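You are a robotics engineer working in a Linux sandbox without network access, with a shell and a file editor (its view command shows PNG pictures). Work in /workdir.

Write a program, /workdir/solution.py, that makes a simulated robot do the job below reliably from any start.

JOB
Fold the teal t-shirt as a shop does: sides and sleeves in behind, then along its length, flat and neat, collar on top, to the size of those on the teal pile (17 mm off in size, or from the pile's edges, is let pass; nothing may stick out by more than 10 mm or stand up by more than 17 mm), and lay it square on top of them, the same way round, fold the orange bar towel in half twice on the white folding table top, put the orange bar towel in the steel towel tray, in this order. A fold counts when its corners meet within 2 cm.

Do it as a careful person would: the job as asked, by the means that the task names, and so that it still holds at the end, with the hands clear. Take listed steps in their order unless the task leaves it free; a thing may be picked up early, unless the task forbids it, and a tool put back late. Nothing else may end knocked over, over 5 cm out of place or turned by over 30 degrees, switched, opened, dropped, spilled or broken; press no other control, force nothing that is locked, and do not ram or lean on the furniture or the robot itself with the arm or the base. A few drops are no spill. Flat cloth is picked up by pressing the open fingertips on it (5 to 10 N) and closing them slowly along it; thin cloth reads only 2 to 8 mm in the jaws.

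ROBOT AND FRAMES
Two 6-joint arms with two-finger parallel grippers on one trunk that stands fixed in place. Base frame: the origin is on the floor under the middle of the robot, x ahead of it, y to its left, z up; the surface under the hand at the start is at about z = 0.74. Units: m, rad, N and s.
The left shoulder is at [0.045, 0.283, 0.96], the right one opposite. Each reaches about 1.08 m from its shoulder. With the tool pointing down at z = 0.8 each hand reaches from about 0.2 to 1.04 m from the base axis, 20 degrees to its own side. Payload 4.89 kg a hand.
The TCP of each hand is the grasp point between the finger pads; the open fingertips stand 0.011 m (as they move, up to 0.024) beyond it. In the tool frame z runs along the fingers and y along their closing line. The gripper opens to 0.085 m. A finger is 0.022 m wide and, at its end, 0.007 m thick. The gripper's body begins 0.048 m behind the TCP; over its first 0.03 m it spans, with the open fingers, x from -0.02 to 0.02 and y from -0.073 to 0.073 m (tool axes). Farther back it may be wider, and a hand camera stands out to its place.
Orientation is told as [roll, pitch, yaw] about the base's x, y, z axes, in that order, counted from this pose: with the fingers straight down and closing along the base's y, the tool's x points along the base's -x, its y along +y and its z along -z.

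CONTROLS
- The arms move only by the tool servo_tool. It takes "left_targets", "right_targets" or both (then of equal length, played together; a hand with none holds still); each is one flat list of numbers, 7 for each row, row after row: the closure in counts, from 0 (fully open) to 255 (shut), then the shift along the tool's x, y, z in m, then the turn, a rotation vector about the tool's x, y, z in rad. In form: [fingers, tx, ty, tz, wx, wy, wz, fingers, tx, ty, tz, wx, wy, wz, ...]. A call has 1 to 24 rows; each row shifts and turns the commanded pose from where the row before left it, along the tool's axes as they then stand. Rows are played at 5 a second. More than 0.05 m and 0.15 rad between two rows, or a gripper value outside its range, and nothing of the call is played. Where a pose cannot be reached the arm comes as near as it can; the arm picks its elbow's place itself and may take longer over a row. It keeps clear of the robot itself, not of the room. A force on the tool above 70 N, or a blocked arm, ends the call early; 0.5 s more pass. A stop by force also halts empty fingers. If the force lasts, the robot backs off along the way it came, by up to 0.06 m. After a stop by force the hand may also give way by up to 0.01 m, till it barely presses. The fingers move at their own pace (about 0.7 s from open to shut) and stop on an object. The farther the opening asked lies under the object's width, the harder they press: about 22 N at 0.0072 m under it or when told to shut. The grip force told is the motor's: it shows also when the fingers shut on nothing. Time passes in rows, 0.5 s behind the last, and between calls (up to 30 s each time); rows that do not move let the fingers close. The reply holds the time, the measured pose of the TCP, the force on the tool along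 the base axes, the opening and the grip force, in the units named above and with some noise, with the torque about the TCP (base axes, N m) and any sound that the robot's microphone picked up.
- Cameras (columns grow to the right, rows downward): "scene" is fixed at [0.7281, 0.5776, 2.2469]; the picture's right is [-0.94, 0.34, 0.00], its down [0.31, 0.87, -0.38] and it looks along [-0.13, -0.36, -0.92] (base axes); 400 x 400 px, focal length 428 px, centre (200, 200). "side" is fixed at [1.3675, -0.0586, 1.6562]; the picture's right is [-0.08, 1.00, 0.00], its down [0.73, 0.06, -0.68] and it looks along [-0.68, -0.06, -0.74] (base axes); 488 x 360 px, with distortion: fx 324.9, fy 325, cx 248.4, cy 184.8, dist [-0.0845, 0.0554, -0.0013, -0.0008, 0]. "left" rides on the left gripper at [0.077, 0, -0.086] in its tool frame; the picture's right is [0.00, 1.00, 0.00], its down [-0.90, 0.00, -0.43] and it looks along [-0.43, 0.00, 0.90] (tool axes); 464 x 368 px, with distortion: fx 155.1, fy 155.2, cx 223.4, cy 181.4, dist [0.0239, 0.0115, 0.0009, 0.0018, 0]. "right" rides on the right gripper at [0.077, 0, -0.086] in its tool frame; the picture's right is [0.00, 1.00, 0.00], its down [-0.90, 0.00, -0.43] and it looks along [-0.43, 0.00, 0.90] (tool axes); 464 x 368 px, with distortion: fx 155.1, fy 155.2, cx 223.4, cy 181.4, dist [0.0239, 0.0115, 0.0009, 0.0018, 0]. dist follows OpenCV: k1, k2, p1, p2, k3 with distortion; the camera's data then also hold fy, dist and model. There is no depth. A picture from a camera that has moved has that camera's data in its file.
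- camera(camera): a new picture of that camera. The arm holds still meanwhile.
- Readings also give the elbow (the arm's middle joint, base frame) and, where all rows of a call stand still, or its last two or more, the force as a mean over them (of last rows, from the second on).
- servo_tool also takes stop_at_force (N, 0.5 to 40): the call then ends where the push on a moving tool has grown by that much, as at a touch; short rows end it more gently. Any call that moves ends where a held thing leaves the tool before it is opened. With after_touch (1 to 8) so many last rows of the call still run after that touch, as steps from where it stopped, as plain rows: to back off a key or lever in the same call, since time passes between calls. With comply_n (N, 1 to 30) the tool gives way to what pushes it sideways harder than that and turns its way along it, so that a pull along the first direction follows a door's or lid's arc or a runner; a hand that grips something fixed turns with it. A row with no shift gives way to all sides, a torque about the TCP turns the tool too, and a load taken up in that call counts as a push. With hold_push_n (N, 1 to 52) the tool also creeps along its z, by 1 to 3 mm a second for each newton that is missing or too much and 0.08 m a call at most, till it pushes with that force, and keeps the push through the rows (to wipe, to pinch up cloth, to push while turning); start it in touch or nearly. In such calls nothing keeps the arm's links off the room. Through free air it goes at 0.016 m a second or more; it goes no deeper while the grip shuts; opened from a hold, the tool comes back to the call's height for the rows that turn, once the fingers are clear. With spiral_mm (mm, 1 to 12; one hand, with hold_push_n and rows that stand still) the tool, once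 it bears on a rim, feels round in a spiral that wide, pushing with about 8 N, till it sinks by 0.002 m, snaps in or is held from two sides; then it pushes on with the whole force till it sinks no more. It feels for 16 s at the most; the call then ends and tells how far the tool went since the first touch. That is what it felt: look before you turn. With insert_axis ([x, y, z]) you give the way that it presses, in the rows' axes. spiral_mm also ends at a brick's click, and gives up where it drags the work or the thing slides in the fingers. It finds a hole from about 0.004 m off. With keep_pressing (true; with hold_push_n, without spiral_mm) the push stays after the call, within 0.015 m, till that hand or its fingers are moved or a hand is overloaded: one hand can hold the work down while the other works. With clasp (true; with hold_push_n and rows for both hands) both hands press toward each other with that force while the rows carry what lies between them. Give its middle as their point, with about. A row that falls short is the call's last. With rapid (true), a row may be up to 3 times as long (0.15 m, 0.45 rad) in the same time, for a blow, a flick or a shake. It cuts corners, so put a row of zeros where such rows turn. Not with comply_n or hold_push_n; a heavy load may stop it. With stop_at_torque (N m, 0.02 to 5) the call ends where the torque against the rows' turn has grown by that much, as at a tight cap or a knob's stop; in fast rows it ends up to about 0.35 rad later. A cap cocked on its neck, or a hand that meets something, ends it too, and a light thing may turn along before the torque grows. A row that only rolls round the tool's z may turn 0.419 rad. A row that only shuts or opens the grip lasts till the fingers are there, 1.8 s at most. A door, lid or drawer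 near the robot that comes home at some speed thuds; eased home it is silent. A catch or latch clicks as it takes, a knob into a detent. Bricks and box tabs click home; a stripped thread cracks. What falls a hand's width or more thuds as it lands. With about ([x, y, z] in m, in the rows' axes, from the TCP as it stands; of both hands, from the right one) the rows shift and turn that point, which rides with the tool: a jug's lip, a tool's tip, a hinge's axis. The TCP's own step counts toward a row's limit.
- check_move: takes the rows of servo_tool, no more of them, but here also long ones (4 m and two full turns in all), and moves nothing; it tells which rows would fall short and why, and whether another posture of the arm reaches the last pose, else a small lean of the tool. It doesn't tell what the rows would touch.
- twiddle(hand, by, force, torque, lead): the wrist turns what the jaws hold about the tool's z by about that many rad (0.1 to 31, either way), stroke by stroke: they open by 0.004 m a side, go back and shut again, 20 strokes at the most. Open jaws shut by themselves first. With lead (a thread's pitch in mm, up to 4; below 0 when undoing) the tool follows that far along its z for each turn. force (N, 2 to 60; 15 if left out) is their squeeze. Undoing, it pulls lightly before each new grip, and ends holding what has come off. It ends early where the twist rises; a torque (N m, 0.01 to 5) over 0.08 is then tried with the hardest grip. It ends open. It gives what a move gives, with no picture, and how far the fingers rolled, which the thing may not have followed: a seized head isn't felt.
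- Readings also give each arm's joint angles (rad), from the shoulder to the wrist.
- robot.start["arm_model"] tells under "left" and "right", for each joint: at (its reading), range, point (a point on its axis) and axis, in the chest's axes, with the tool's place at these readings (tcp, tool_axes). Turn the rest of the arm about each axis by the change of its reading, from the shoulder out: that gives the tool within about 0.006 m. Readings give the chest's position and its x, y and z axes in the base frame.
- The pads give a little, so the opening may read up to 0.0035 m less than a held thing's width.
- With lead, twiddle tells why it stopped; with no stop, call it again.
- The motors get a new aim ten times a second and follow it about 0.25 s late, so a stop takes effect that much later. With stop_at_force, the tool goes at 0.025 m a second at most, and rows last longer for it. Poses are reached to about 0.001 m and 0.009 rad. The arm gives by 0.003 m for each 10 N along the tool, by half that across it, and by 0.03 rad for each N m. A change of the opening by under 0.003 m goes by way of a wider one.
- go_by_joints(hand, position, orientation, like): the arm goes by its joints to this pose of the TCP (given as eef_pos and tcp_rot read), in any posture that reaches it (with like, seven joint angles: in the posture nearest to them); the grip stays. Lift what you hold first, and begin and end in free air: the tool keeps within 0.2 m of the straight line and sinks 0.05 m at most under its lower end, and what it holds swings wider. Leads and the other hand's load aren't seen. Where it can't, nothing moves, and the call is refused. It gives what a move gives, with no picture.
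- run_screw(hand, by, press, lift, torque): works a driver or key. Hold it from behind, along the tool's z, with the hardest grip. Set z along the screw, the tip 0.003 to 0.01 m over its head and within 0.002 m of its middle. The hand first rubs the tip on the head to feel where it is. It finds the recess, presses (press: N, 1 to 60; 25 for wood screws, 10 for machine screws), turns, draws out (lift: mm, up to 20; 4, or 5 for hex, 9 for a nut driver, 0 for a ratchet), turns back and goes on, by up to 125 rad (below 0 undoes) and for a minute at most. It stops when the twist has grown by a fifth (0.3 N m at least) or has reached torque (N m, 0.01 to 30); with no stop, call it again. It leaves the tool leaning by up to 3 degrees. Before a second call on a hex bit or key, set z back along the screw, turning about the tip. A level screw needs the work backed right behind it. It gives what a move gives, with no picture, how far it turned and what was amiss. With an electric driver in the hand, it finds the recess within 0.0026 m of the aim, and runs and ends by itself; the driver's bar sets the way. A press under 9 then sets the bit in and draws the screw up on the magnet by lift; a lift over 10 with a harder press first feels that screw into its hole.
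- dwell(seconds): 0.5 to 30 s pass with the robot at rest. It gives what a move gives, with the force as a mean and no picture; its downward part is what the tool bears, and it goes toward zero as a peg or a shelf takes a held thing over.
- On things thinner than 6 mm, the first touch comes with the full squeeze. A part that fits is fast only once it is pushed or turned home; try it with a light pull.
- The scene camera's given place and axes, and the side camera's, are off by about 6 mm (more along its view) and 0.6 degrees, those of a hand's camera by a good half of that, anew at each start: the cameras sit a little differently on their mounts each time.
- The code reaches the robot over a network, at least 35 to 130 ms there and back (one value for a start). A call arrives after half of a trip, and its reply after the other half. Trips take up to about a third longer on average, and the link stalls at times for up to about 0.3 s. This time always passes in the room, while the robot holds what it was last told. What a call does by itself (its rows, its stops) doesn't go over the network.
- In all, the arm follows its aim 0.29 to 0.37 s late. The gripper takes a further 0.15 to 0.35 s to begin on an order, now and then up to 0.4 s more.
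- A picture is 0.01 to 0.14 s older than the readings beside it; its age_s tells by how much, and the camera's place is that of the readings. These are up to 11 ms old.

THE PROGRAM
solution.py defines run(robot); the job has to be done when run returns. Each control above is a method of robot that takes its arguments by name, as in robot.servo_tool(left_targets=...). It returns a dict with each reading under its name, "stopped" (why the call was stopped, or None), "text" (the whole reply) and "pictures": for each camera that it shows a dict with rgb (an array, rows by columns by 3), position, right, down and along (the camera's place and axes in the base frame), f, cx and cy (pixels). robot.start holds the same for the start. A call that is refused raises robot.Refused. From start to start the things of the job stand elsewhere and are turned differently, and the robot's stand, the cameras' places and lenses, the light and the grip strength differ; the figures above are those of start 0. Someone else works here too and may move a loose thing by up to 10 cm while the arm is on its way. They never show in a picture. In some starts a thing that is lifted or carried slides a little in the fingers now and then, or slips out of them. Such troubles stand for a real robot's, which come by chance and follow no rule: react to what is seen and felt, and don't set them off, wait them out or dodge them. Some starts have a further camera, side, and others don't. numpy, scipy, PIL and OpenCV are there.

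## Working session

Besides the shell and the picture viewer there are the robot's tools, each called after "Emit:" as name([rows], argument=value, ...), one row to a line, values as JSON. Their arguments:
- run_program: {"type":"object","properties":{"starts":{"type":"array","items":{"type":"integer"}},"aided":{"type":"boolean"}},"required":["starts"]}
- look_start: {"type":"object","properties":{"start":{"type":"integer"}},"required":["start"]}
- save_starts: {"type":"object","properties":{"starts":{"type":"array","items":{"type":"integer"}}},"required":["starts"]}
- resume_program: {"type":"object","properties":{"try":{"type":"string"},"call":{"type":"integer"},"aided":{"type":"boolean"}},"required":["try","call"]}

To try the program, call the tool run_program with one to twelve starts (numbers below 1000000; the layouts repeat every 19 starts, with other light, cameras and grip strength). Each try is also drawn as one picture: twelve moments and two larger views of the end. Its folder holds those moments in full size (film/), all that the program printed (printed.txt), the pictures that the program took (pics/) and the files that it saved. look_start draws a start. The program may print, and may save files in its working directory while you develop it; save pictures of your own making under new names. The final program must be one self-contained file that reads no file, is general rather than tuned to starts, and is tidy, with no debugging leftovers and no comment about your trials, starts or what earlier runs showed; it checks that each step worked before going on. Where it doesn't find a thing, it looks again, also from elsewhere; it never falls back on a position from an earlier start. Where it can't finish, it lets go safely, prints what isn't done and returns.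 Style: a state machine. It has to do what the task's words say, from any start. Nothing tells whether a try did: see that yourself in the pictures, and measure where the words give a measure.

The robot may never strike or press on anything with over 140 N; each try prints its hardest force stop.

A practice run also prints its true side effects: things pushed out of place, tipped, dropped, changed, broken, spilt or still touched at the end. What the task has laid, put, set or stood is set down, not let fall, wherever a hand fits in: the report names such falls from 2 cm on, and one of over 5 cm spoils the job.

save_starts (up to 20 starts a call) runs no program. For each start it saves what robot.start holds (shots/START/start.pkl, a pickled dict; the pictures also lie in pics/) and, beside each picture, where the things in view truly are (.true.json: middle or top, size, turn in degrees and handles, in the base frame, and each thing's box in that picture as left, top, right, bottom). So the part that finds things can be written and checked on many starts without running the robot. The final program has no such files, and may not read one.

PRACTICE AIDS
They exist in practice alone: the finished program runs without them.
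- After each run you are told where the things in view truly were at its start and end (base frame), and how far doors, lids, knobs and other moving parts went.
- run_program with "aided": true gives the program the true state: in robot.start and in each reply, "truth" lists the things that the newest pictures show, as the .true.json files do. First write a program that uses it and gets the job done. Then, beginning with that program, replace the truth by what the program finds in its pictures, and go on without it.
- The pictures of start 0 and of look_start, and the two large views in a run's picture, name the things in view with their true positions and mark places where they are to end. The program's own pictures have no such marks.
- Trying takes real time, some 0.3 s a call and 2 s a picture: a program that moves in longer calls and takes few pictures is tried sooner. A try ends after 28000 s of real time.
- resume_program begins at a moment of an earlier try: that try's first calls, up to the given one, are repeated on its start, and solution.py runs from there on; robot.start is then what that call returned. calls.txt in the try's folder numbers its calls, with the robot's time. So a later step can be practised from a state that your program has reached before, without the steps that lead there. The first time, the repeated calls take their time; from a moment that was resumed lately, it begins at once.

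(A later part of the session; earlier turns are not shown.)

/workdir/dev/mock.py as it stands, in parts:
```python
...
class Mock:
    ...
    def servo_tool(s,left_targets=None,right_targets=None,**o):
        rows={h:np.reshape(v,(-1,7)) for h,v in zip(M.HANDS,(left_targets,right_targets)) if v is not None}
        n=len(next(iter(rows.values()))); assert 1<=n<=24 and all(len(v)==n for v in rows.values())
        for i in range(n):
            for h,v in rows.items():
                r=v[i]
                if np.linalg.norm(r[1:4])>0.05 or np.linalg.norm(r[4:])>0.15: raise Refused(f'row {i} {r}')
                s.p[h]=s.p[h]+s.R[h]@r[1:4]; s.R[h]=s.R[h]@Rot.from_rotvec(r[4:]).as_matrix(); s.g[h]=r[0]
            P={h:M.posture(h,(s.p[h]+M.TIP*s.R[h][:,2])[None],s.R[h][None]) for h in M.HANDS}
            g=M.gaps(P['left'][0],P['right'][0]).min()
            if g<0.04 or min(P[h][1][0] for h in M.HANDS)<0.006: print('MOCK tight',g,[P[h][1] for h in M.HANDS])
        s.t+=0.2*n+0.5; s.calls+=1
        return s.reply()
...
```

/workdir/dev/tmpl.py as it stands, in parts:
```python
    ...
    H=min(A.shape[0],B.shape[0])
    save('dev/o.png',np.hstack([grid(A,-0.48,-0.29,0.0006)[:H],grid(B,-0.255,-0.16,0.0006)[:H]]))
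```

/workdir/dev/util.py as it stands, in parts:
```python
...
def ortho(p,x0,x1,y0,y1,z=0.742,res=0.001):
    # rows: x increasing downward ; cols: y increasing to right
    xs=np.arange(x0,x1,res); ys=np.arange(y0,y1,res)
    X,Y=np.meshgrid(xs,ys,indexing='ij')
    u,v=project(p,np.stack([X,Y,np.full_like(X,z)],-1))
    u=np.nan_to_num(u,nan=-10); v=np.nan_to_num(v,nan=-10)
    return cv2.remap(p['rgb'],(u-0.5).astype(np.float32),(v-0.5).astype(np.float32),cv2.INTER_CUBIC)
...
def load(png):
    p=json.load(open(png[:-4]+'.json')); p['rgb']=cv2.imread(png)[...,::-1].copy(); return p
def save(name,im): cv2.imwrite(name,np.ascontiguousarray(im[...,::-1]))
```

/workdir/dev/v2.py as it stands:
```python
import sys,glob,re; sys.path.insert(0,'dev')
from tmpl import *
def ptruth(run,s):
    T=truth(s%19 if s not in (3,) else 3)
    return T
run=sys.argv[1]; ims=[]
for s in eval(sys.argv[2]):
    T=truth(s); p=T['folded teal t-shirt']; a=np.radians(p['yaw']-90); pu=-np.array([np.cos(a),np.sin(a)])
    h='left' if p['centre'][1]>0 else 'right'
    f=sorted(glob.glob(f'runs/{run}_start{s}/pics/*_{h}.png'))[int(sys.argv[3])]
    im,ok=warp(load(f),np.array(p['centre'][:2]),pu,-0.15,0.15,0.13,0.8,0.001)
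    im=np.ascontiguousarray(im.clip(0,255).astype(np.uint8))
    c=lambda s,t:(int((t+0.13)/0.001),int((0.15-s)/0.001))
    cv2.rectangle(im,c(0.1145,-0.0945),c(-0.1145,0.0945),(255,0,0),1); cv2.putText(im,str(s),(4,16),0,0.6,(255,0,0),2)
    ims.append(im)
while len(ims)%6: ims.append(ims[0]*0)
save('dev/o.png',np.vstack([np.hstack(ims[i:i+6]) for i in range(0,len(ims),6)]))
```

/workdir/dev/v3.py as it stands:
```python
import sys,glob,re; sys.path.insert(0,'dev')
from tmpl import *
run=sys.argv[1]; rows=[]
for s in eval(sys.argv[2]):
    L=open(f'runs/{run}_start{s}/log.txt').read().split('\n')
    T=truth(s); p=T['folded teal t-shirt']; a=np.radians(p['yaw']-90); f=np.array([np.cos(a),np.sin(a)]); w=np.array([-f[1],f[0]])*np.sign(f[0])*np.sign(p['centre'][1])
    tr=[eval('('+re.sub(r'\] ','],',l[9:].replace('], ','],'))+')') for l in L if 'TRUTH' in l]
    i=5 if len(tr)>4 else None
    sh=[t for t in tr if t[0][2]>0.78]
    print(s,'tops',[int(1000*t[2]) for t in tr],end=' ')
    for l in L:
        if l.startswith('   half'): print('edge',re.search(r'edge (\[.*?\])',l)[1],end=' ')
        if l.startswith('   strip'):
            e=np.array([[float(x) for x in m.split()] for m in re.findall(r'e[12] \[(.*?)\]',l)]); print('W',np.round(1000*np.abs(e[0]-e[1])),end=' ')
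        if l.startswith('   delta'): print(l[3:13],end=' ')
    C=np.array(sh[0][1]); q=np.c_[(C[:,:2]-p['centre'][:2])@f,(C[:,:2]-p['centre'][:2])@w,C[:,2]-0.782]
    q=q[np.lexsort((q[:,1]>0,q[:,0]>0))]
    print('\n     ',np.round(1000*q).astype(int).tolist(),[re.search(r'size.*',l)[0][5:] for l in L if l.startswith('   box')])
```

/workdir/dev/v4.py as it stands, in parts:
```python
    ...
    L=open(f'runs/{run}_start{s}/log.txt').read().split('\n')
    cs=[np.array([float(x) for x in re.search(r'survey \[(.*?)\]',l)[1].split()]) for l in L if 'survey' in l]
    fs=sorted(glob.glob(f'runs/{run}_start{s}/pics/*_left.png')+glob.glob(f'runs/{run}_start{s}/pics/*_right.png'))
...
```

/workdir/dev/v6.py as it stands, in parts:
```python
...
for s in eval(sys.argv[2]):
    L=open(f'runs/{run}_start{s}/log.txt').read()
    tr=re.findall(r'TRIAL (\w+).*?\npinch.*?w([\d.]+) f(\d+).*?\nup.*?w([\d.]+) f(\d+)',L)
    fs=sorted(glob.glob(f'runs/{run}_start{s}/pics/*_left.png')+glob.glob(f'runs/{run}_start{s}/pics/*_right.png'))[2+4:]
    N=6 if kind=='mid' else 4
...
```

View /workdir/dev/m.png

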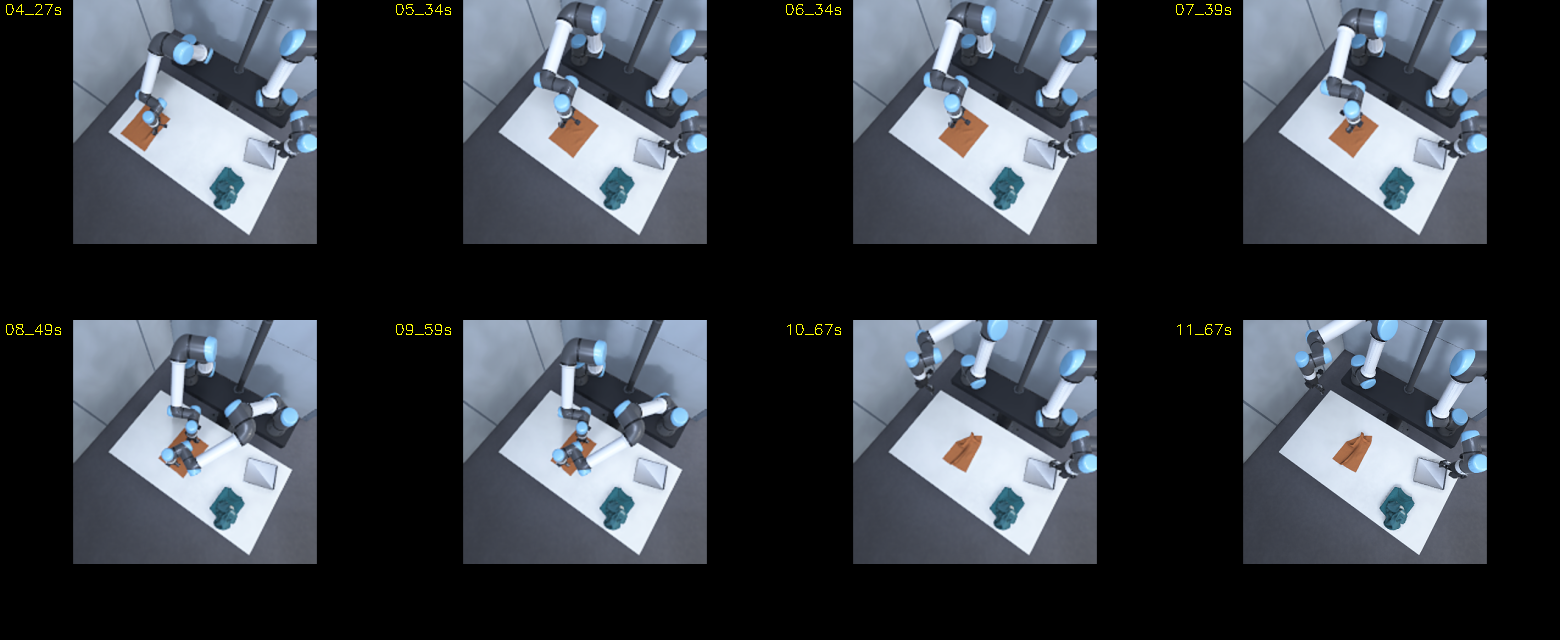

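```bash
cd /workdir && sed -i 's/if g<0.04 or/if g<0.033 or/' dev/mock.py
```

```text
(no output)
```

Emit:
run_program(starts=[0,1,2,4,6,7,8,9,10,12,13,14], aided=true)

```text
start 0: the program ran to its end; ended at 143 s after 64 calls; force stops 0; side effects: none; picture: runs/008_start0/film.png
truly, at the start (base frame, m): teal t-shirt middle [0.689, 0.05, 0.742]; orange bar towel middle [0.774, -0.39, 0.741]; white folding table top top [0.62, 0.05, 0.74], turned 90.0 degrees; towel tray top [0.432, 0.435, 0.744], turned -90.0 degrees; folded teal t-shirt middle [0.74, 0.412, 0.771], turned 119.0 degrees; folded teal t-shirt middle [0.738, 0.423, 0.75], turned 116.0 degrees; steel towel tray middle [0.432, 0.435, 0.75], turned -90.0 degrees
truly, at the end (base frame, m): teal t-shirt middle [0.849, 0.421, 0.797]; orange bar towel middle [0.431, 0.394, 0.755]; white folding table top top [0.62, 0.05, 0.74], turned 90.0 degrees; towel tray top [0.432, 0.435, 0.744], turned -90.0 degrees; steel towel tray middle [0.432, 0.435, 0.75], turned -90.0 degrees; folded teal t-shirt middle [0.74, 0.412, 0.771], turned 119.0 degrees; folded teal t-shirt middle [0.738, 0.423, 0.75], turned 116.0 degrees

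start 1: the program ran to its end; ended at 166 s after 66 calls; force stops 0; side effects: none; picture: runs/008_start1/film.png
truly, at the start (base frame, m): teal t-shirt middle [0.661, -0.05, 0.742]; orange bar towel middle [0.619, 0.413, 0.741]; white folding table top top [0.73, -0.05, 0.74], turned -90.0 degrees; towel tray top [0.885, -0.49, 0.744], turned 56.0 degrees; folded teal t-shirt middle [0.581, -0.372, 0.771], turned -100.0 degrees; folded teal t-shirt middle [0.577, -0.384, 0.75], turned -103.0 degrees
truly, at the end (base frame, m): teal t-shirt middle [0.478, -0.421, 0.799]; orange bar towel middle [0.892, -0.484, 0.749]; white folding table top top [0.73, -0.05, 0.74], turned -90.0 degrees; towel tray top [0.885, -0.49, 0.744], turned 56.0 degrees; folded teal t-shirt middle [0.581, -0.372, 0.771], turned -100.0 degrees; folded teal t-shirt middle [0.577, -0.384, 0.75], turned -103.0 degrees

start 2: the program ran to its end; ended at 158 s after 66 calls; force stops 0; side effects: none; picture: runs/008_start2/film.png
truly, at the start (base frame, m): teal t-shirt middle [0.739, -0.05, 0.742]; orange bar towel middle [0.785, -0.514, 0.741]; white folding table top top [0.67, -0.05, 0.74], turned 90.0 degrees; towel tray top [0.543, 0.374, 0.744], turned 8.0 degrees; folded teal t-shirt middle [0.834, 0.295, 0.771], turned 94.0 degrees; folded teal t-shirt middle [0.832, 0.301, 0.75], turned 92.0 degrees; steel towel tray middle [0.543, 0.374, 0.75], turned 8.0 degrees
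truly, at the end (base frame, m): teal t-shirt middle [0.847, 0.457, 0.764]; orange bar towel middle [0.544, 0.372, 0.748]; white folding table top top [0.67, -0.05, 0.74], turned 90.0 degrees; towel tray top [0.543, 0.374, 0.744], turned 8.0 degrees; steel towel tray middle [0.543, 0.374, 0.75], turned 8.0 degrees

start 4: the program ran to its end; ended at 148 s after 64 calls; force stops 0; side effects: none; picture: runs/008_start4/film.png
truly, at the start (base frame, m): teal t-shirt middle [0.639, 0.1, 0.742]; orange bar towel middle [0.689, -0.357, 0.741]; white folding table top top [0.57, 0.1, 0.74], turned 90.0 degrees; towel tray top [0.428, 0.576, 0.744], turned 92.0 degrees; folded teal t-shirt middle [0.697, 0.438, 0.771], turned 79.0 degrees; folded teal t-shirt middle [0.7, 0.449, 0.75], turned 76.0 degrees
truly, at the end (base frame, m): teal t-shirt middle [0.851, 0.417, 0.787]; orange bar towel middle [0.424, 0.563, 0.749]; white folding table top top [0.57, 0.1, 0.74], turned 90.0 degrees; towel tray top [0.428, 0.576, 0.744], turned 92.0 degrees; steel towel tray middle [0.428, 0.576, 0.75], turned 92.0 degrees; folded teal t-shirt middle [0.697, 0.438, 0.771], turned 79.0 degrees; folded teal t-shirt middle [0.7, 0.449, 0.75], turned 76.0 degrees

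start 6: the program ran to its end; ended at 158 s after 64 calls; force stops 0; side effects: none; picture: runs/008_start6/film.png
truly, at the start (base frame, m): teal t-shirt middle [0.689, 0.05, 0.742]; orange bar towel middle [0.761, -0.377, 0.741]; white folding table top top [0.62, 0.05, 0.74], turned 90.0 degrees; towel tray top [0.437, 0.504, 0.744], turned 108.0 degrees; folded teal t-shirt middle [0.774, 0.404, 0.771], turned 82.0 degrees; folded teal t-shirt middle [0.777, 0.418, 0.75], turned 80.0 degrees; steel towel tray middle [0.437, 0.504, 0.75], turned 108.0 degrees
truly, at the end (base frame, m): teal t-shirt middle [0.855, 0.42, 0.803]; orange bar towel middle [0.439, 0.49, 0.748]; white folding table top top [0.62, 0.05, 0.74], turned 90.0 degrees; towel tray top [0.437, 0.504, 0.744], turned 108.0 degrees; steel towel tray middle [0.437, 0.504, 0.75], turned 108.0 degrees; folded teal t-shirt middle [0.774, 0.404, 0.771], turned 82.0 degrees

start 7: the program ran to its end; ended at 171 s after 68 calls; force stops 0; side effects: none; picture: runs/008_start7/film.png
truly, at the start (base frame, m): teal t-shirt middle [0.661, -0.05, 0.742]; orange bar towel middle [0.634, 0.403, 0.741]; white folding table top top [0.73, -0.05, 0.74], turned -90.0 degrees; towel tray top [0.846, -0.523, 0.744], turned 116.0 degrees; folded teal t-shirt middle [0.549, -0.399, 0.771], turned -81.0 degrees; folded teal t-shirt middle [0.551, -0.402, 0.75], turned -84.0 degrees
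truly, at the end (base frame, m): teal t-shirt middle [0.483, -0.423, 0.809]; orange bar towel middle [0.843, -0.517, 0.748]; white folding table top top [0.73, -0.05, 0.74], turned -90.0 degrees; towel tray top [0.846, -0.523, 0.744], turned 116.0 degrees; folded teal t-shirt middle [0.549, -0.399, 0.771], turned -81.0 degrees; folded teal t-shirt middle [0.551, -0.402, 0.75], turned -84.0 degrees

start 8: the program ran to its end; ended at 156 s after 65 calls; force stops 0; side effects: none; picture: runs/008_start8/film.png
truly, at the start (base frame, m): teal t-shirt middle [0.639, 0.0, 0.742]; orange bar towel middle [0.68, -0.456, 0.741]; white folding table top top [0.57, 0.0, 0.74], turned 90.0 degrees; towel tray top [0.426, 0.453, 0.744], turned -144.0 degrees; folded teal t-shirt middle [0.738, 0.384, 0.771], turned 106.0 degrees; folded teal t-shirt middle [0.736, 0.386, 0.75], turned 103.0 degrees
truly, at the end (base frame, m): teal t-shirt middle [0.854, 0.421, 0.795]; orange bar towel middle [0.422, 0.458, 0.748]; white folding table top top [0.57, 0.0, 0.74], turned 90.0 degrees; towel tray top [0.426, 0.453, 0.744], turned -144.0 degrees; steel towel tray middle [0.426, 0.453, 0.75], turned -144.0 degrees; folded teal t-shirt middle [0.738, 0.384, 0.771], turned 106.0 degrees; folded teal t-shirt middle [0.736, 0.386, 0.75], turned 103.0 degrees

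start 9: the program ran to its end; ended at 163 s after 64 calls; force stops 0; side effects: none; picture: runs/008_start9/film.png
truly, at the start (base frame, m): teal t-shirt middle [0.689, 0.1, 0.742]; orange bar towel middle [0.746, -0.328, 0.741]; white folding table top top [0.62, 0.1, 0.74], turned 90.0 degrees; towel tray top [0.491, 0.531, 0.744], turned -64.0 degrees; folded teal t-shirt middle [0.779, 0.421, 0.771], turned 92.0 degrees; folded teal t-shirt middle [0.779, 0.429, 0.75], turned 90.0 degrees
truly, at the end (base frame, m): teal t-shirt middle [0.852, 0.42, 0.804]; orange bar towel middle [0.49, 0.52, 0.748]; white folding table top top [0.62, 0.1, 0.74], turned 90.0 degrees; towel tray top [0.491, 0.531, 0.744], turned -64.0 degrees; steel towel tray middle [0.491, 0.531, 0.75], turned -64.0 degrees; folded teal t-shirt middle [0.779, 0.421, 0.771], turned 92.0 degrees

start 10: the program ran to its end; ended at 159 s after 68 calls; force stops 0; side effects: none; picture: runs/008_start10/film.png
truly, at the start (base frame, m): teal t-shirt middle [0.661, -0.05, 0.742]; orange bar towel middle [0.637, 0.411, 0.741]; white folding table top top [0.73, -0.05, 0.74], turned -90.0 degrees; towel tray top [0.906, -0.454, 0.744], turned 64.0 degrees; folded teal t-shirt middle [0.565, -0.38, 0.771], turned -75.0 degrees; folded teal t-shirt middle [0.567, -0.383, 0.75], turned -77.0 degrees
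truly, at the end (base frame, m): teal t-shirt middle [0.48, -0.427, 0.802]; orange bar towel middle [0.91, -0.441, 0.748]; white folding table top top [0.73, -0.05, 0.74], turned -90.0 degrees; towel tray top [0.906, -0.454, 0.744], turned 64.0 degrees; folded teal t-shirt middle [0.565, -0.38, 0.771], turned -75.0 degrees; folded teal t-shirt middle [0.567, -0.383, 0.75], turned -77.0 degrees

start 12: the program ran to its end; ended at 157 s after 65 calls; force stops 0; side effects: none; picture: runs/008_start12/film.png
truly, at the start (base frame, m): teal t-shirt middle [0.639, 0.05, 0.742]; orange bar towel middle [0.684, -0.429, 0.741]; white folding table top top [0.57, 0.05, 0.74], turned 90.0 degrees; towel tray top [0.419, 0.468, 0.744], turned 23.0 degrees; folded teal t-shirt middle [0.732, 0.397, 0.771], turned 88.0 degrees; folded teal t-shirt middle [0.733, 0.407, 0.75], turned 86.0 degrees; steel towel tray middle [0.419, 0.468, 0.75], turned 23.0 degrees
truly, at the end (base frame, m): teal t-shirt middle [0.853, 0.421, 0.794]; orange bar towel middle [0.402, 0.461, 0.75]; white folding table top top [0.57, 0.05, 0.74], turned 90.0 degrees; towel tray top [0.419, 0.468, 0.744], turned 23.0 degrees; steel towel tray middle [0.419, 0.468, 0.75], turned 23.0 degrees; folded teal t-shirt middle [0.732, 0.397, 0.771], turned 88.0 degrees; folded teal t-shirt middle [0.733, 0.407, 0.75], turned 86.0 degrees

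start 13: the program ran to its end; ended at 153 s after 64 calls; force stops 0; side effects: none; picture: runs/008_start13/film.png
truly, at the start (base frame, m): teal t-shirt middle [0.689, 0.1, 0.742]; orange bar towel middle [0.77, -0.373, 0.741]; white folding table top top [0.62, 0.1, 0.74], turned 90.0 degrees; towel tray top [0.503, 0.538, 0.744], turned 88.0 degrees; folded teal t-shirt middle [0.76, 0.492, 0.771], turned 90.0 degrees; folded teal t-shirt middle [0.761, 0.502, 0.75], turned 87.0 degrees; steel towel tray middle [0.503, 0.538, 0.75], turned 88.0 degrees
truly, at the end (base frame, m): teal t-shirt middle [0.847, 0.414, 0.795]; orange bar towel middle [0.495, 0.549, 0.748]; white folding table top top [0.62, 0.1, 0.74], turned 90.0 degrees; towel tray top [0.503, 0.538, 0.744], turned 88.0 degrees; steel towel tray middle [0.503, 0.538, 0.75], turned 88.0 degrees; folded teal t-shirt middle [0.76, 0.492, 0.771], turned 90.0 degrees; folded teal t-shirt middle [0.761, 0.502, 0.75], turned 87.0 degrees

start 14: the program ran to its end; ended at 158 s after 65 calls; force stops 0; side effects: none; picture: runs/008_start14/film.png
truly, at the start (base frame, m): teal t-shirt middle [0.739, -0.001, 0.742]; orange bar towel middle [0.775, -0.437, 0.741]; white folding table top top [0.67, 0.0, 0.74], turned 90.0 degrees; towel tray top [0.553, 0.425, 0.744], turned 3.0 degrees; folded teal t-shirt middle [0.873, 0.297, 0.771], turned 91.0 degrees; steel towel tray middle [0.553, 0.425, 0.75], turned 3.0 degrees; folded teal t-shirt middle [0.874, 0.306, 0.75], turned 88.0 degrees
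truly, at the end (base frame, m): teal t-shirt middle [0.851, 0.432, 0.784]; orange bar towel middle [0.543, 0.424, 0.752]; white folding table top top [0.67, 0.0, 0.74], turned 90.0 degrees; towel tray top [0.553, 0.425, 0.744], turned 3.0 degrees; steel towel tray middle [0.553, 0.425, 0.75], turned 3.0 degrees
```

```bash
cd /workdir; for s in 0 1 2 4 6 7 8 9 10 12 13 14; do echo "== $s $(head -1 runs/008_start$s/log.txt | sed "s/'//g; s/span: 0.145, //")"; awk '/^pinchA/{f=1} f' runs/008_start$s/log.txt | grep -E "^(pinch|TRIAL|TROUBLE|up|half)" | sed -E 's/\[[-0-9., ]+\] w/w/g; s/real=[0-9]+//; s/t=[0-9.]+//; s/; the commanded.*one//; s/ +/ /g; s/ Fz[-0-9.]+//g' | tr '\n' ' '; echo; done
cat > dev/v7.py <<'E'
import sys,glob,re; sys.path.insert(0,'dev')
from tmpl import *
run=sys.argv[1]; cols=[]; spec=sys.argv[3].split(',')
for s in eval(sys.argv[2]):
    L=open(f'runs/{run}_start{s}/log.txt').read().split('\n')
    cs=[np.array([float(x) for x in re.search(r'survey \[(.*?)\]',l)[1].split()]) for l in L if 'survey' in l]
    fs=sorted(glob.glob(f'runs/{run}_start{s}/pics/*_left.png')+glob.glob(f'runs/{run}_start{s}/pics/*_right.png'))[2:]
    col=[]
    for k in spec:
        if int(k.split('@')[0])>=len(fs): col.append(np.zeros((240,260,3),np.uint8)); continue
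        p=load(fs[int(k.split('@')[0])])
        if '@' in k:
            c=cs[int(k.split('@')[1])]; im=ortho(p,c[0]-0.12,c[0]+0.12,c[1]-0.13,c[1]+0.13,0.748,0.001)[:240,:260].copy()
        else: im=cv2.resize(p['rgb'][90:294,113:334],(260,240),interpolation=cv2.INTER_CUBIC)
        im=np.clip((im/255.)**0.7*255,0,255).astype(np.uint8)
        cv2.putText(im,str(s),(4,16),0,0.6,(255,0,0),2); col.append(im)
    cols.append(np.vstack(col))
save(sys.argv[4] if len(sys.argv)>4 else 'dev/o.png',np.hstack(cols))
E
python3 dev/v7.py 008 "[0,1,2,4,6,7]" 4,5,6@2,8,9,11@3; python3 dev/v7.py 008 "[8,9,10,12,13,14]" 4,5,6@2,8,9,11@3 dev/m.png
```

```text
== 0 {ia: 0.01, wa: 0.05, L: 0, hb: 0.006, wb: 0.05, endlean: 0.5, ca: 0.035, c: None, traylean: 0}
pinchA | l w6.7 f2 pinchB | r w3.1 f4 up | l w3.7 f22 | r w3.1 f4 pinch | l w2.1 f22 up | l w2.1 f22 
== 1 {ia: 0.016, wa: 0.05, L: 0, hb: 0.002, wb: 0.035, endlean: 0.5, ca: 0.035, c: {push: 4}, traylean: 0}
pinchA | r w4.4 f34 pinchB | l w6.6 f5 up | l w6.6 f6 | r w4.4 f33 pinch | r w4.8 f33 up | r w4.2 f33 
== 2 {ia: 0.01, wa: 0.05, L: 0.02, hb: 0.012, wb: 0.05, endlean: 0.0, ca: 0.035, c: {push: 4, tilt: 0.1, anchor: 1}, traylean: 0}
pinchA | l w3.2 f41 pinchB | r w3.9 f41 up | l w3.2 f41 | r w3.9 f41 pinch | l w4.3 f41 up | l w4.0 f40 
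== 4 {ia: 0.016, wa: 0.05, L: 0, hb: 0.006, wb: 0.05, endlean: 0.0, ca: 0.045, c: {push: 7, anchor: -1}, traylean: 0}
pinchA | l w4.5 f23 pinchB | r w5.0 f22 up | l w4.5 f23 | r w5.0 f23 pinch | l w4.7 f23 up | l w4.3 f23 
== 6 {ia: 0.01, wa: 0.05, L: 0, hb: 0.002, wb: 0.035, endlean: 0.5, ca: 0.045, c: None, traylean: 0.4}
pinchA | l w5.2 f4 pinchB | r w2.6 f28 up | l w3.6 f27 | r w2.6 f28 pinch | l w5.1 f28 up | l w3.4 f28 
== 7 {ia: 0.016, wa: 0.05, L: 0.02, hb: 0.012, wb: 0.05, endlean: 0.5, ca: 0.045, c: {push: 4}, traylean: 0.4}
pinchA | r w5.2 f5 pinchB | l w6.5 f13 up | l w6.5 f14 | r w5.2 f4 pinch | r w3.2 f23 up | r w3.2 f23 
== 8 {ia: 0.01, wa: 0.06, L: 0, hb: 0.006, wb: 0.05, endlean: 0.0, ca: 0.035, c: {push: 4, tilt: 0.1, anchor: 1}, traylean: 0.4}
pinchA | l w2.8 f22 pinchB | r w5.8 f8 up | l w2.8 f21 | r w5.8 f9 pinch | l w7.4 f18 up | l w5.3 f13 
== 9 {ia: 0.016, wa: 0.06, L: 0, hb: 0.002, wb: 0.035, endlean: 0.0, ca: 0.035, c: {push: 7, anchor: -1}, traylean: 0.4}
pinchA | l w6.9 f2 pinchB | r w5.7 f3 up | l w3.9 f24 | r w2.4 f24 pinch | l w7.9 f21 up | l w4.1 f24 
== 10 {ia: 0.01, wa: 0.06, L: 0.02, hb: 0.012, wb: 0.05, endlean: 0.5, ca: 0.035, c: None, traylean: 0}
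pinchA | r w3.1 f26 pinchB | l w4.0 f27 up | l w4.0 f26 | r w3.1 f27 pinch | r w4.5 f27 up | r w4.5 f27 
== 12 {ia: 0.016, wa: 0.06, L: 0, hb: 0.006, wb: 0.05, endlean: 0.5, ca: 0.045, c: {push: 4}, traylean: 0}
pinchA | l w4.0 f23 pinchB | r w2.5 f22 up | l w4.0 f22 | r w2.5 f23 pinch | l w6.3 f6 up | l w5.4 f4 
== 13 {ia: 0.01, wa: 0.06, L: 0, hb: 0.002, wb: 0.035, endlean: 0.0, ca: 0.045, c: {push: 4, tilt: 0.1, anchor: 1}, traylean: 0}
pinchA | l w3.2 f20 pinchB | r w2.5 f18 up | l w3.2 f21 | r w2.5 f19 pinch | l w5.5 f15 up | l w3.2 f20 
== 14 {ia: 0.016, wa: 0.06, L: 0.02, hb: 0.012, wb: 0.05, endlean: 0.0, ca: 0.045, c: {push: 7, anchor: -1}, traylean: 0}
pinchA | l w6.4 f5 pinchB | r w4.3 f8 up | l w3.7 f24 | r w4.3 f8 pinch | l w7.5 f18 up | l w3.7 f9 
```

View /workdir/dev/o.png

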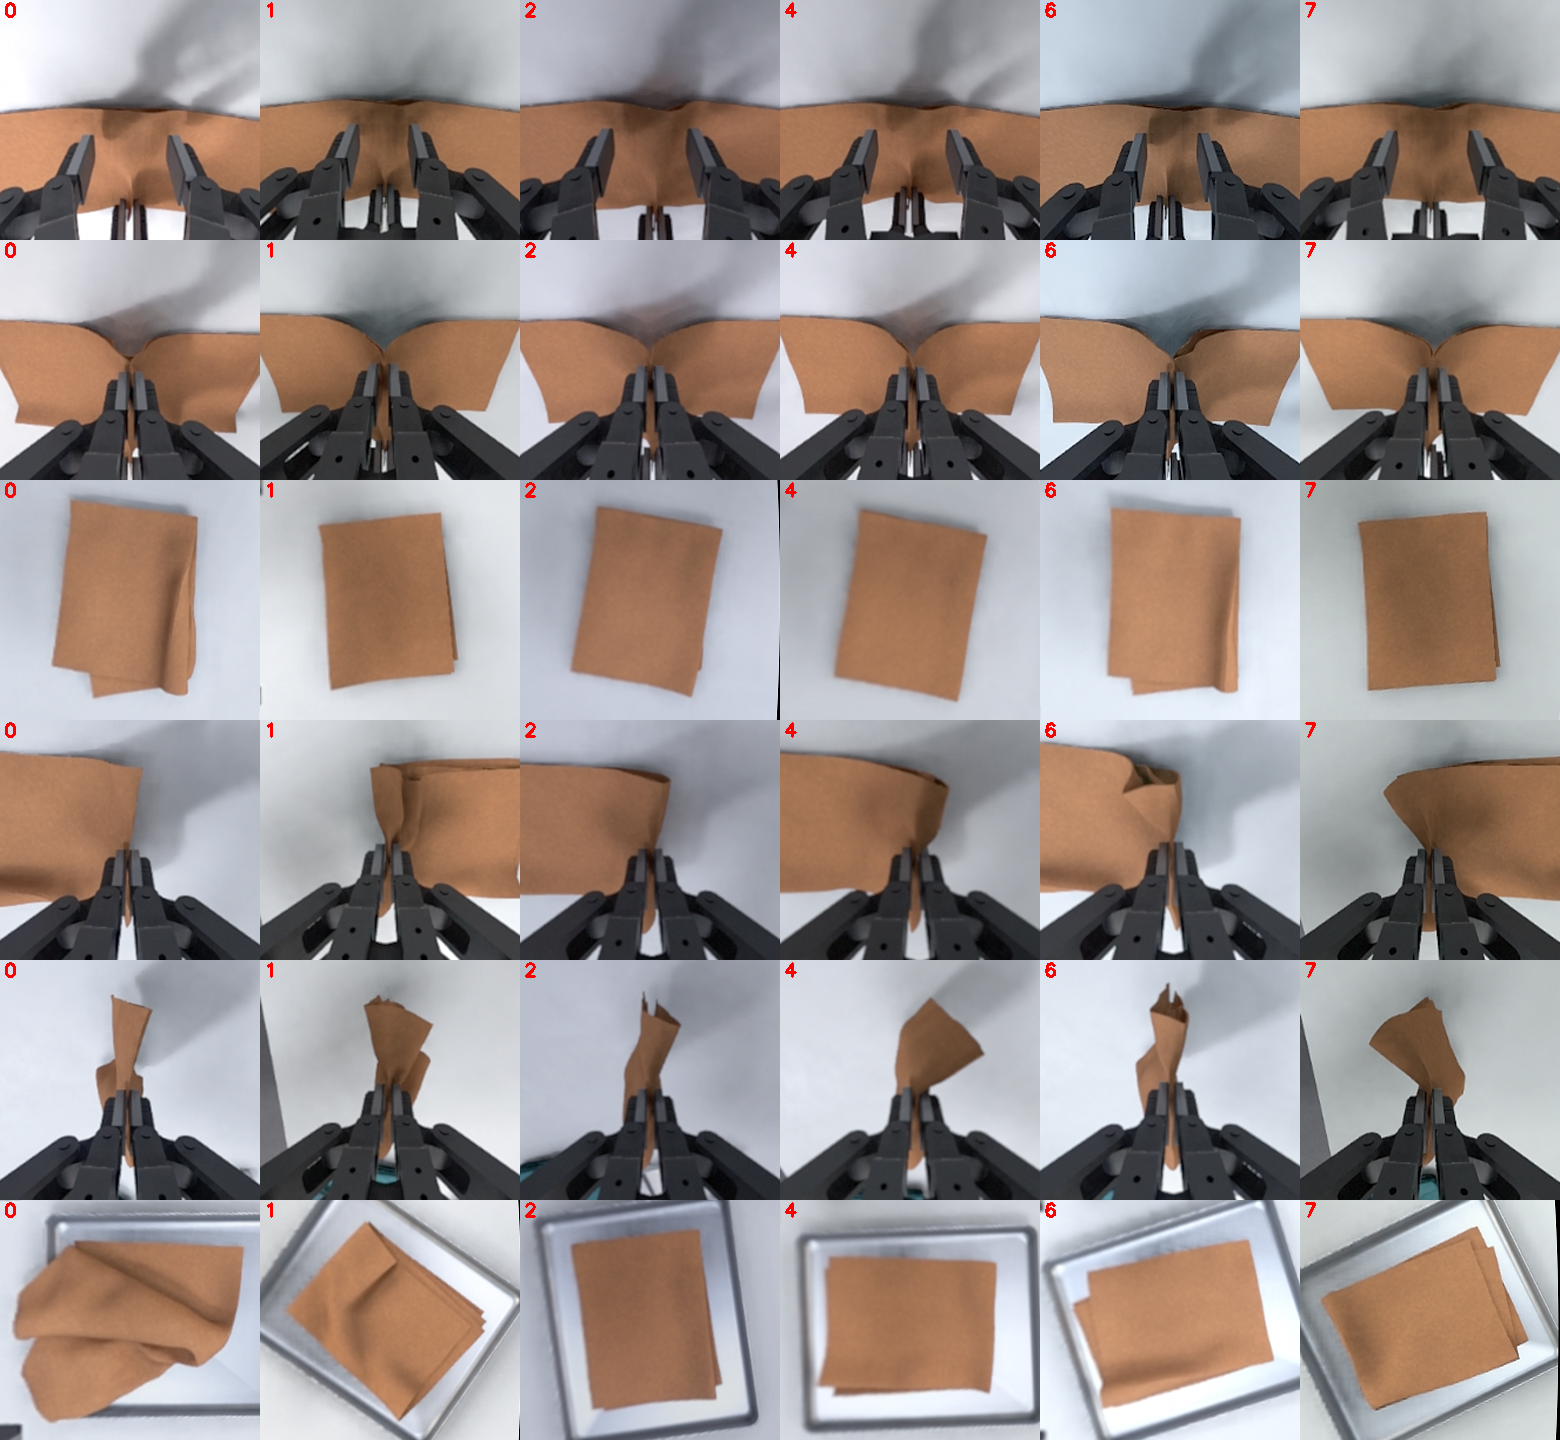

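View /workdir/dev/m.png

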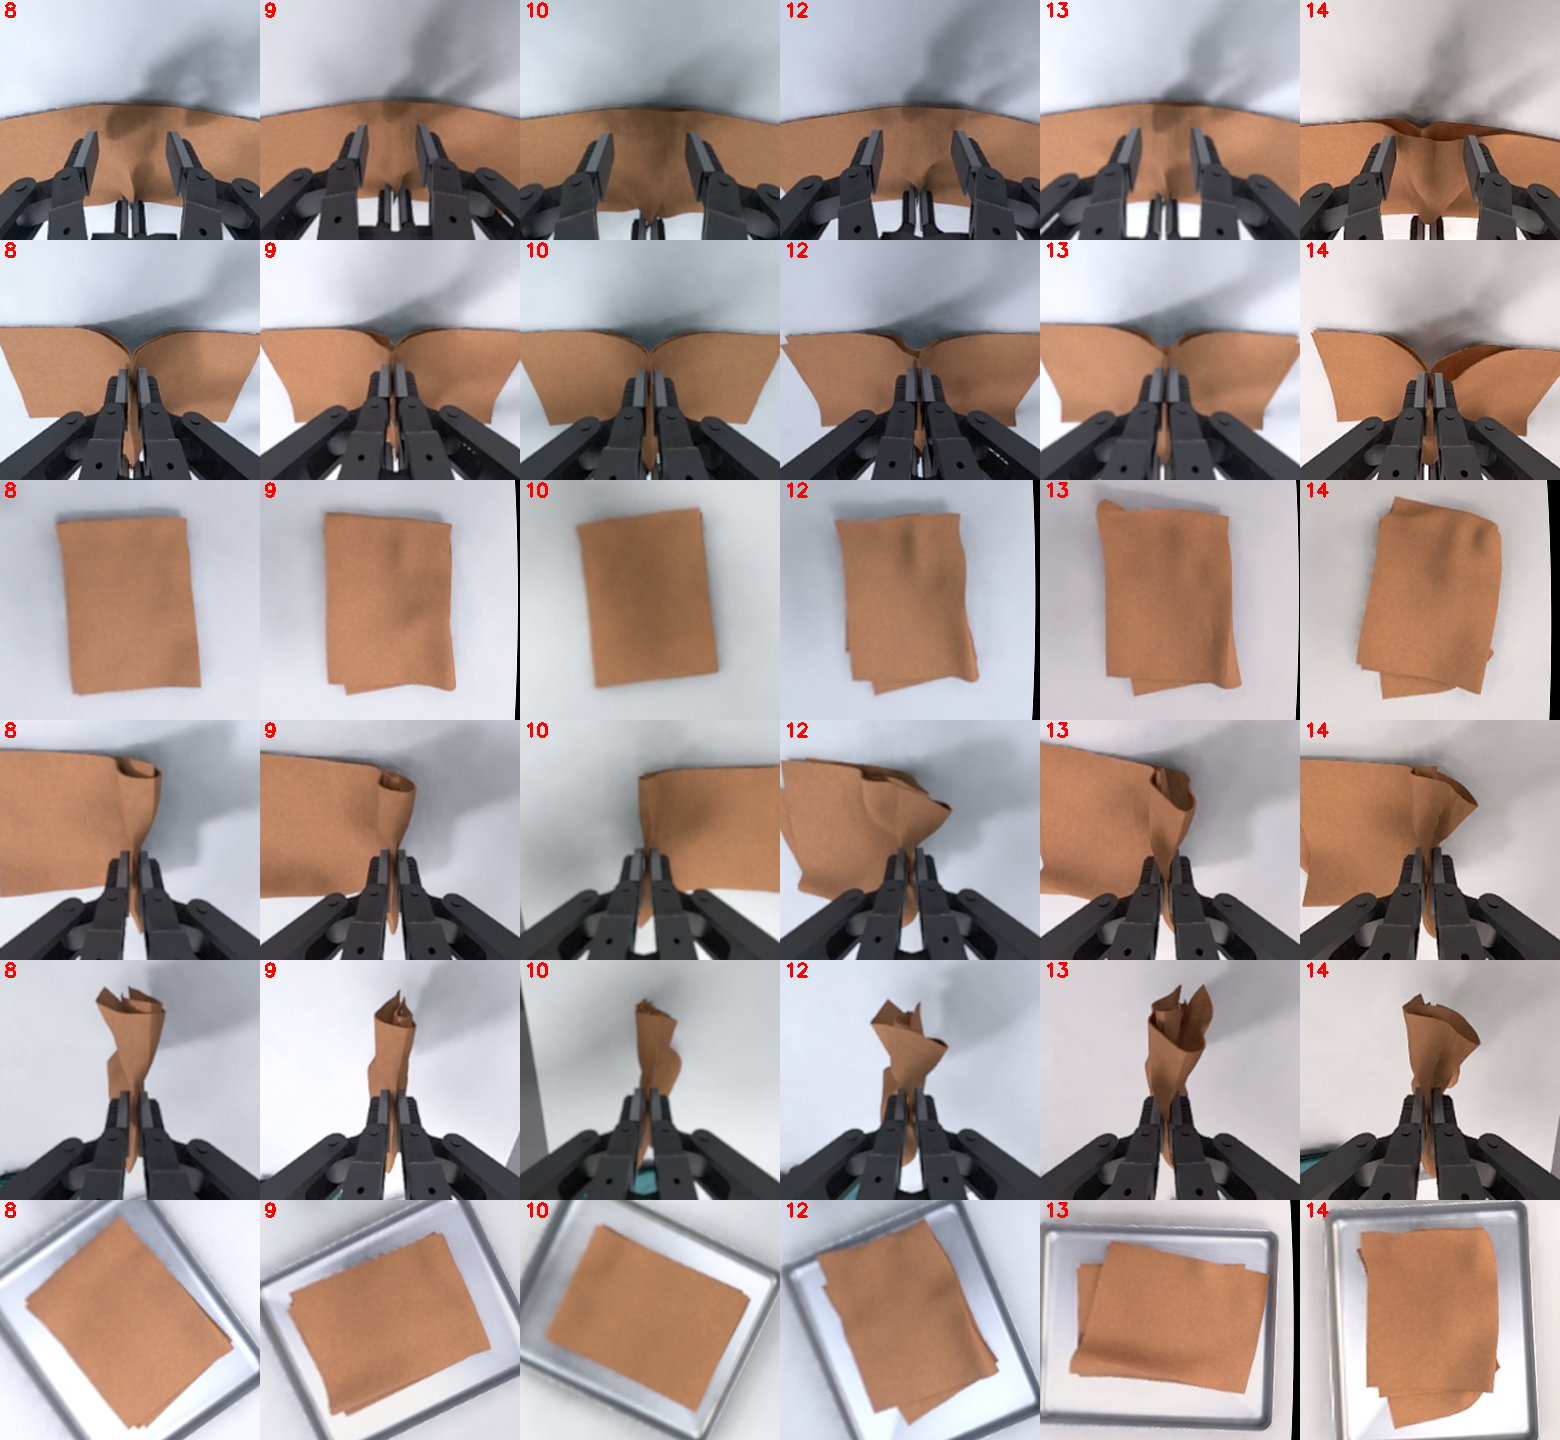

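```bash
cd /workdir && python3 dev/v2.py 006 "[0,1,2,4,6,7,8,9,10,12,13,14]" 8; python3 dev/v3.py 006 "[0,1,2,4,6,7,8,9,10,12,13,14]" | cut -c1-170; grep -h "^pat" runs/006_start*/log.txt; for s in 0 1 2 4 6 7 8 9 10 12 13 14; do echo "$s $(head -1 runs/006_start$s/log.txt)"; done; python3 dev/v2.py 006 "[0,1,2,4,6,7,8,9,10,12,13,14]" 10
```

```text
0 tops [748, 748, 761, 764, 818, 750, 745, 757, 778, 793] edge [0.0959 0.0948] W [180. 176.] delta 0.08 
      [[-67, -122, 3], [-98, 78, 11], [120, -91, 15], [105, 88, 21]] ['0.3377 0.2499', '0.3344 0.2574', '0.3396 0.1294', '0.1737 0.1388']
1 tops [748, 748, 762, 762, 832, 751, 745, 771, 784, 795] edge [0.0904 0.0906] W [174. 171.] delta 0.0  
      [[-108, -88, 1], [-110, 94, 2], [102, -88, 27], [105, 85, 22]] ['0.3324 0.2464', '0.3283 0.2548', '0.3328 0.1251', '0.1607 0.1213']
2 tops [748, 748, 761, 764, 819, 750, 745, 767, 767, 776] edge [0.0925 0.0931] W [187. 170.] delta 0.03 
      [[-90, -105, 4], [-103, 92, 7], [121, -92, 11], [109, 89, 13]] ['0.3369 0.2493', '0.3334 0.2565', '0.3387 0.1305', '0.1683 0.1340']
4 tops [748, 748, 764, 764, 826, 751, 744, 778, 771, 804] edge [0.0943 0.0915] W [184. 163.] delta 0.0  
      [[-76, -91, 5], [-92, 94, 4], [107, -82, 25], [105, 84, 14]] ['0.3319 0.2455', '0.3285 0.2534', '0.3329 0.1243', '0.1712 0.1299']
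6 tops [748, 748, 762, 769, 819, 751, 745, 768, 777, 785] edge [0.0904 0.0941] W [179. 174.] delta 0.04 
      [[-92, -104, -2], [-99, 102, 15], [104, -86, 19], [103, 83, 26]] ['0.3390 0.2508', '0.3352 0.2585', '0.3421 0.1298', '0.1693 0.1295']
7 tops [748, 748, 761, 764, 833, 821, 751, 744, 766, 785, 782] edge [0.0953 0.0871] W [178. 167.] delta 0.0  
      [[-86, -96, 3], [-89, 101, 3], [104, -82, 26], [116, 78, 29]] ['0.3318 0.2457', '0.3276 0.2538', '0.3311 0.1266', '0.1727 0.1581']
8 tops [748, 748, 761, 767, 826, 751, 745] edge [0.0948 0.0917] W [188. 163.] delta 0.04 
      [[-99, -82, 7], [-109, 74, 18], [117, -76, 20], [106, 84, 24]] ['0.3317 0.2456', '0.3277 0.2540']
9 tops [748, 748, 760, 763, 825, 815, 751, 745, 764, 768, 798] edge [0.0942 0.0924] W [182. 174.] delta 0.07 
      [[-82, -99, 8], [-91, 99, 11], [105, -87, 20], [109, 76, 21]] ['0.3308 0.2448', '0.3273 0.2522', '0.3321 0.1248', '0.1710 0.1267']
10 tops [748, 748, 768, 763, 828, 813, 751, 745, 756, 778, 780] edge [0.0948 0.0925] W [188. 173.] delta 0.0  
      [[-94, -91, 5], [-91, 103, -1], [109, -98, 18], [115, 82, 25]] ['0.3360 0.2487', '0.3319 0.2574', '0.3360 0.1288', '0.1727 0.1252']
12 tops [748, 748, 760, 763, 830, 751, 744, 767, 782, 791] edge [0.0912 0.0921] W [180. 171.] delta 0.02 
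      [[-108, -88, -2], [-108, 90, 5], [98, -92, 25], [100, 85, 17]] ['0.3319 0.2456', '0.3283 0.2541', '0.3304 0.1252', '0.1766 0.1298']
13 tops [748, 748, 767, 764, 817, 813, 751, 745, 758, 764, 798] edge [0.0955 0.0918] W [183. 165.] delta 0.11 
      [[-77, -105, 11], [-94, 91, 8], [118, -82, 24], [107, 85, 20]] ['0.3332 0.2462', '0.3297 0.2537', '0.3349 0.1265', '0.1696 0.1291']
14 tops [748, 748, 761, 767, 823, 751, 746, 766, 775, 776] edge [0.097 0.094] W [179. 174.] delta 0.06 
      [[-91, -97, 6], [-103, 92, 0], [106, -81, 30], [104, 82, 28]] ['0.3327 0.2464', '0.3291 0.2533', '0.3333 0.1233', '0.1719 0.1341']
pat t=147.0 real=1557  | r [0.46, -0.354, 0.789, 0.267, 0.001, 0.002] w40.1 f0 Fz1.5
pat t=151.5 real=1628  | r [0.488, -0.461, 0.789, 0.267, -0.001, 0.002] w40.2 f0 Fz4.3
pat t=160.1 real=1640  | l [0.854, 0.549, 0.789, 0.008, -0.0, 0.002] w40.4 f0 Fz2.5
pat t=164.8 real=1689  | l [0.855, 0.438, 0.789, 0.008, -0.0, 0.002] w40.6 f1 Fz2.6
pat t=158.4 real=1688  | r [0.445, -0.358, 0.788, 0.171, -0.002, 0.001] w40.6 f1 Fz3.0
pat t=163.0 real=1761  | r [0.464, -0.465, 0.787, 0.171, -0.002, -0.004] w41.2 f1 Fz4.9
pat t=165.7 real=1696  | l [0.873, 0.48, 0.79, 0.045, -0.002, -0.004] w40.5 f0 Fz2.8
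pat t=170.6 real=1752  | l [0.878, 0.371, 0.789, 0.045, -0.002, -0.004] w40.0 f1 Fz3.4
0 {'W': 'A', 'close': 'steps', 'again': 1, 'half': 0.06, 'one': 1}
1 {'W': 'C', 'close': 'timed', 'again': 1, 'half': 0.05, 'push': 5, 'one': 1, 'cross': 1}
2 {'W': 'A', 'close': 'timed14', 'half': 0.055, 'push': 9, 'op3': 0.06, 'one': 1, 'tend': 0.04, 'end3': 0.042}
4 {'W': 'B', 'close': 'fast', 'half': 0.06, 'push': 5, 'op3': 0.042, 'one': 1, 'cop': 0.06, 'inset': 0.035}
6 {'W': 'C', 'close': 'timed14', 'half': 0.06, 'op': 0.034, 'inset': 0.035, 'end3': 0.028}
7 {'W': 'B', 'close': 'timed14', 'half': 0.05, 'top': 0.04, 'pat': 1}
8 {'W': 'B', 'close': 'steps14', 'half': 0.055, 'push': 9, 'tend': 0.024}
9 {'W': 'A', 'close': 'timed14', 'half': 0.055, 'push': 5, 'pat': 1, 'cross': 1, 'cop': 0.06}
10 {'W': 'A', 'close': 'fast', 'half': 0.06, 'op': 0.034, 'one': 1, 'top': 0.04, 'pat': 1, 'inset': 0.015}
12 {'W': 'A', 'close': 'steps14', 'half': 0.05, 'one': 1, 'cross': 1, 'inset': 0.015}
13 {'W': 'B', 'close': 'timed', 'again': 2, 'half': 0.06, 'pat': 1, 'cross': 1}
14 {'W': 'C', 'close': 'fast', 'half': 0.055, 'one': 1, 'top': 0.06}
```

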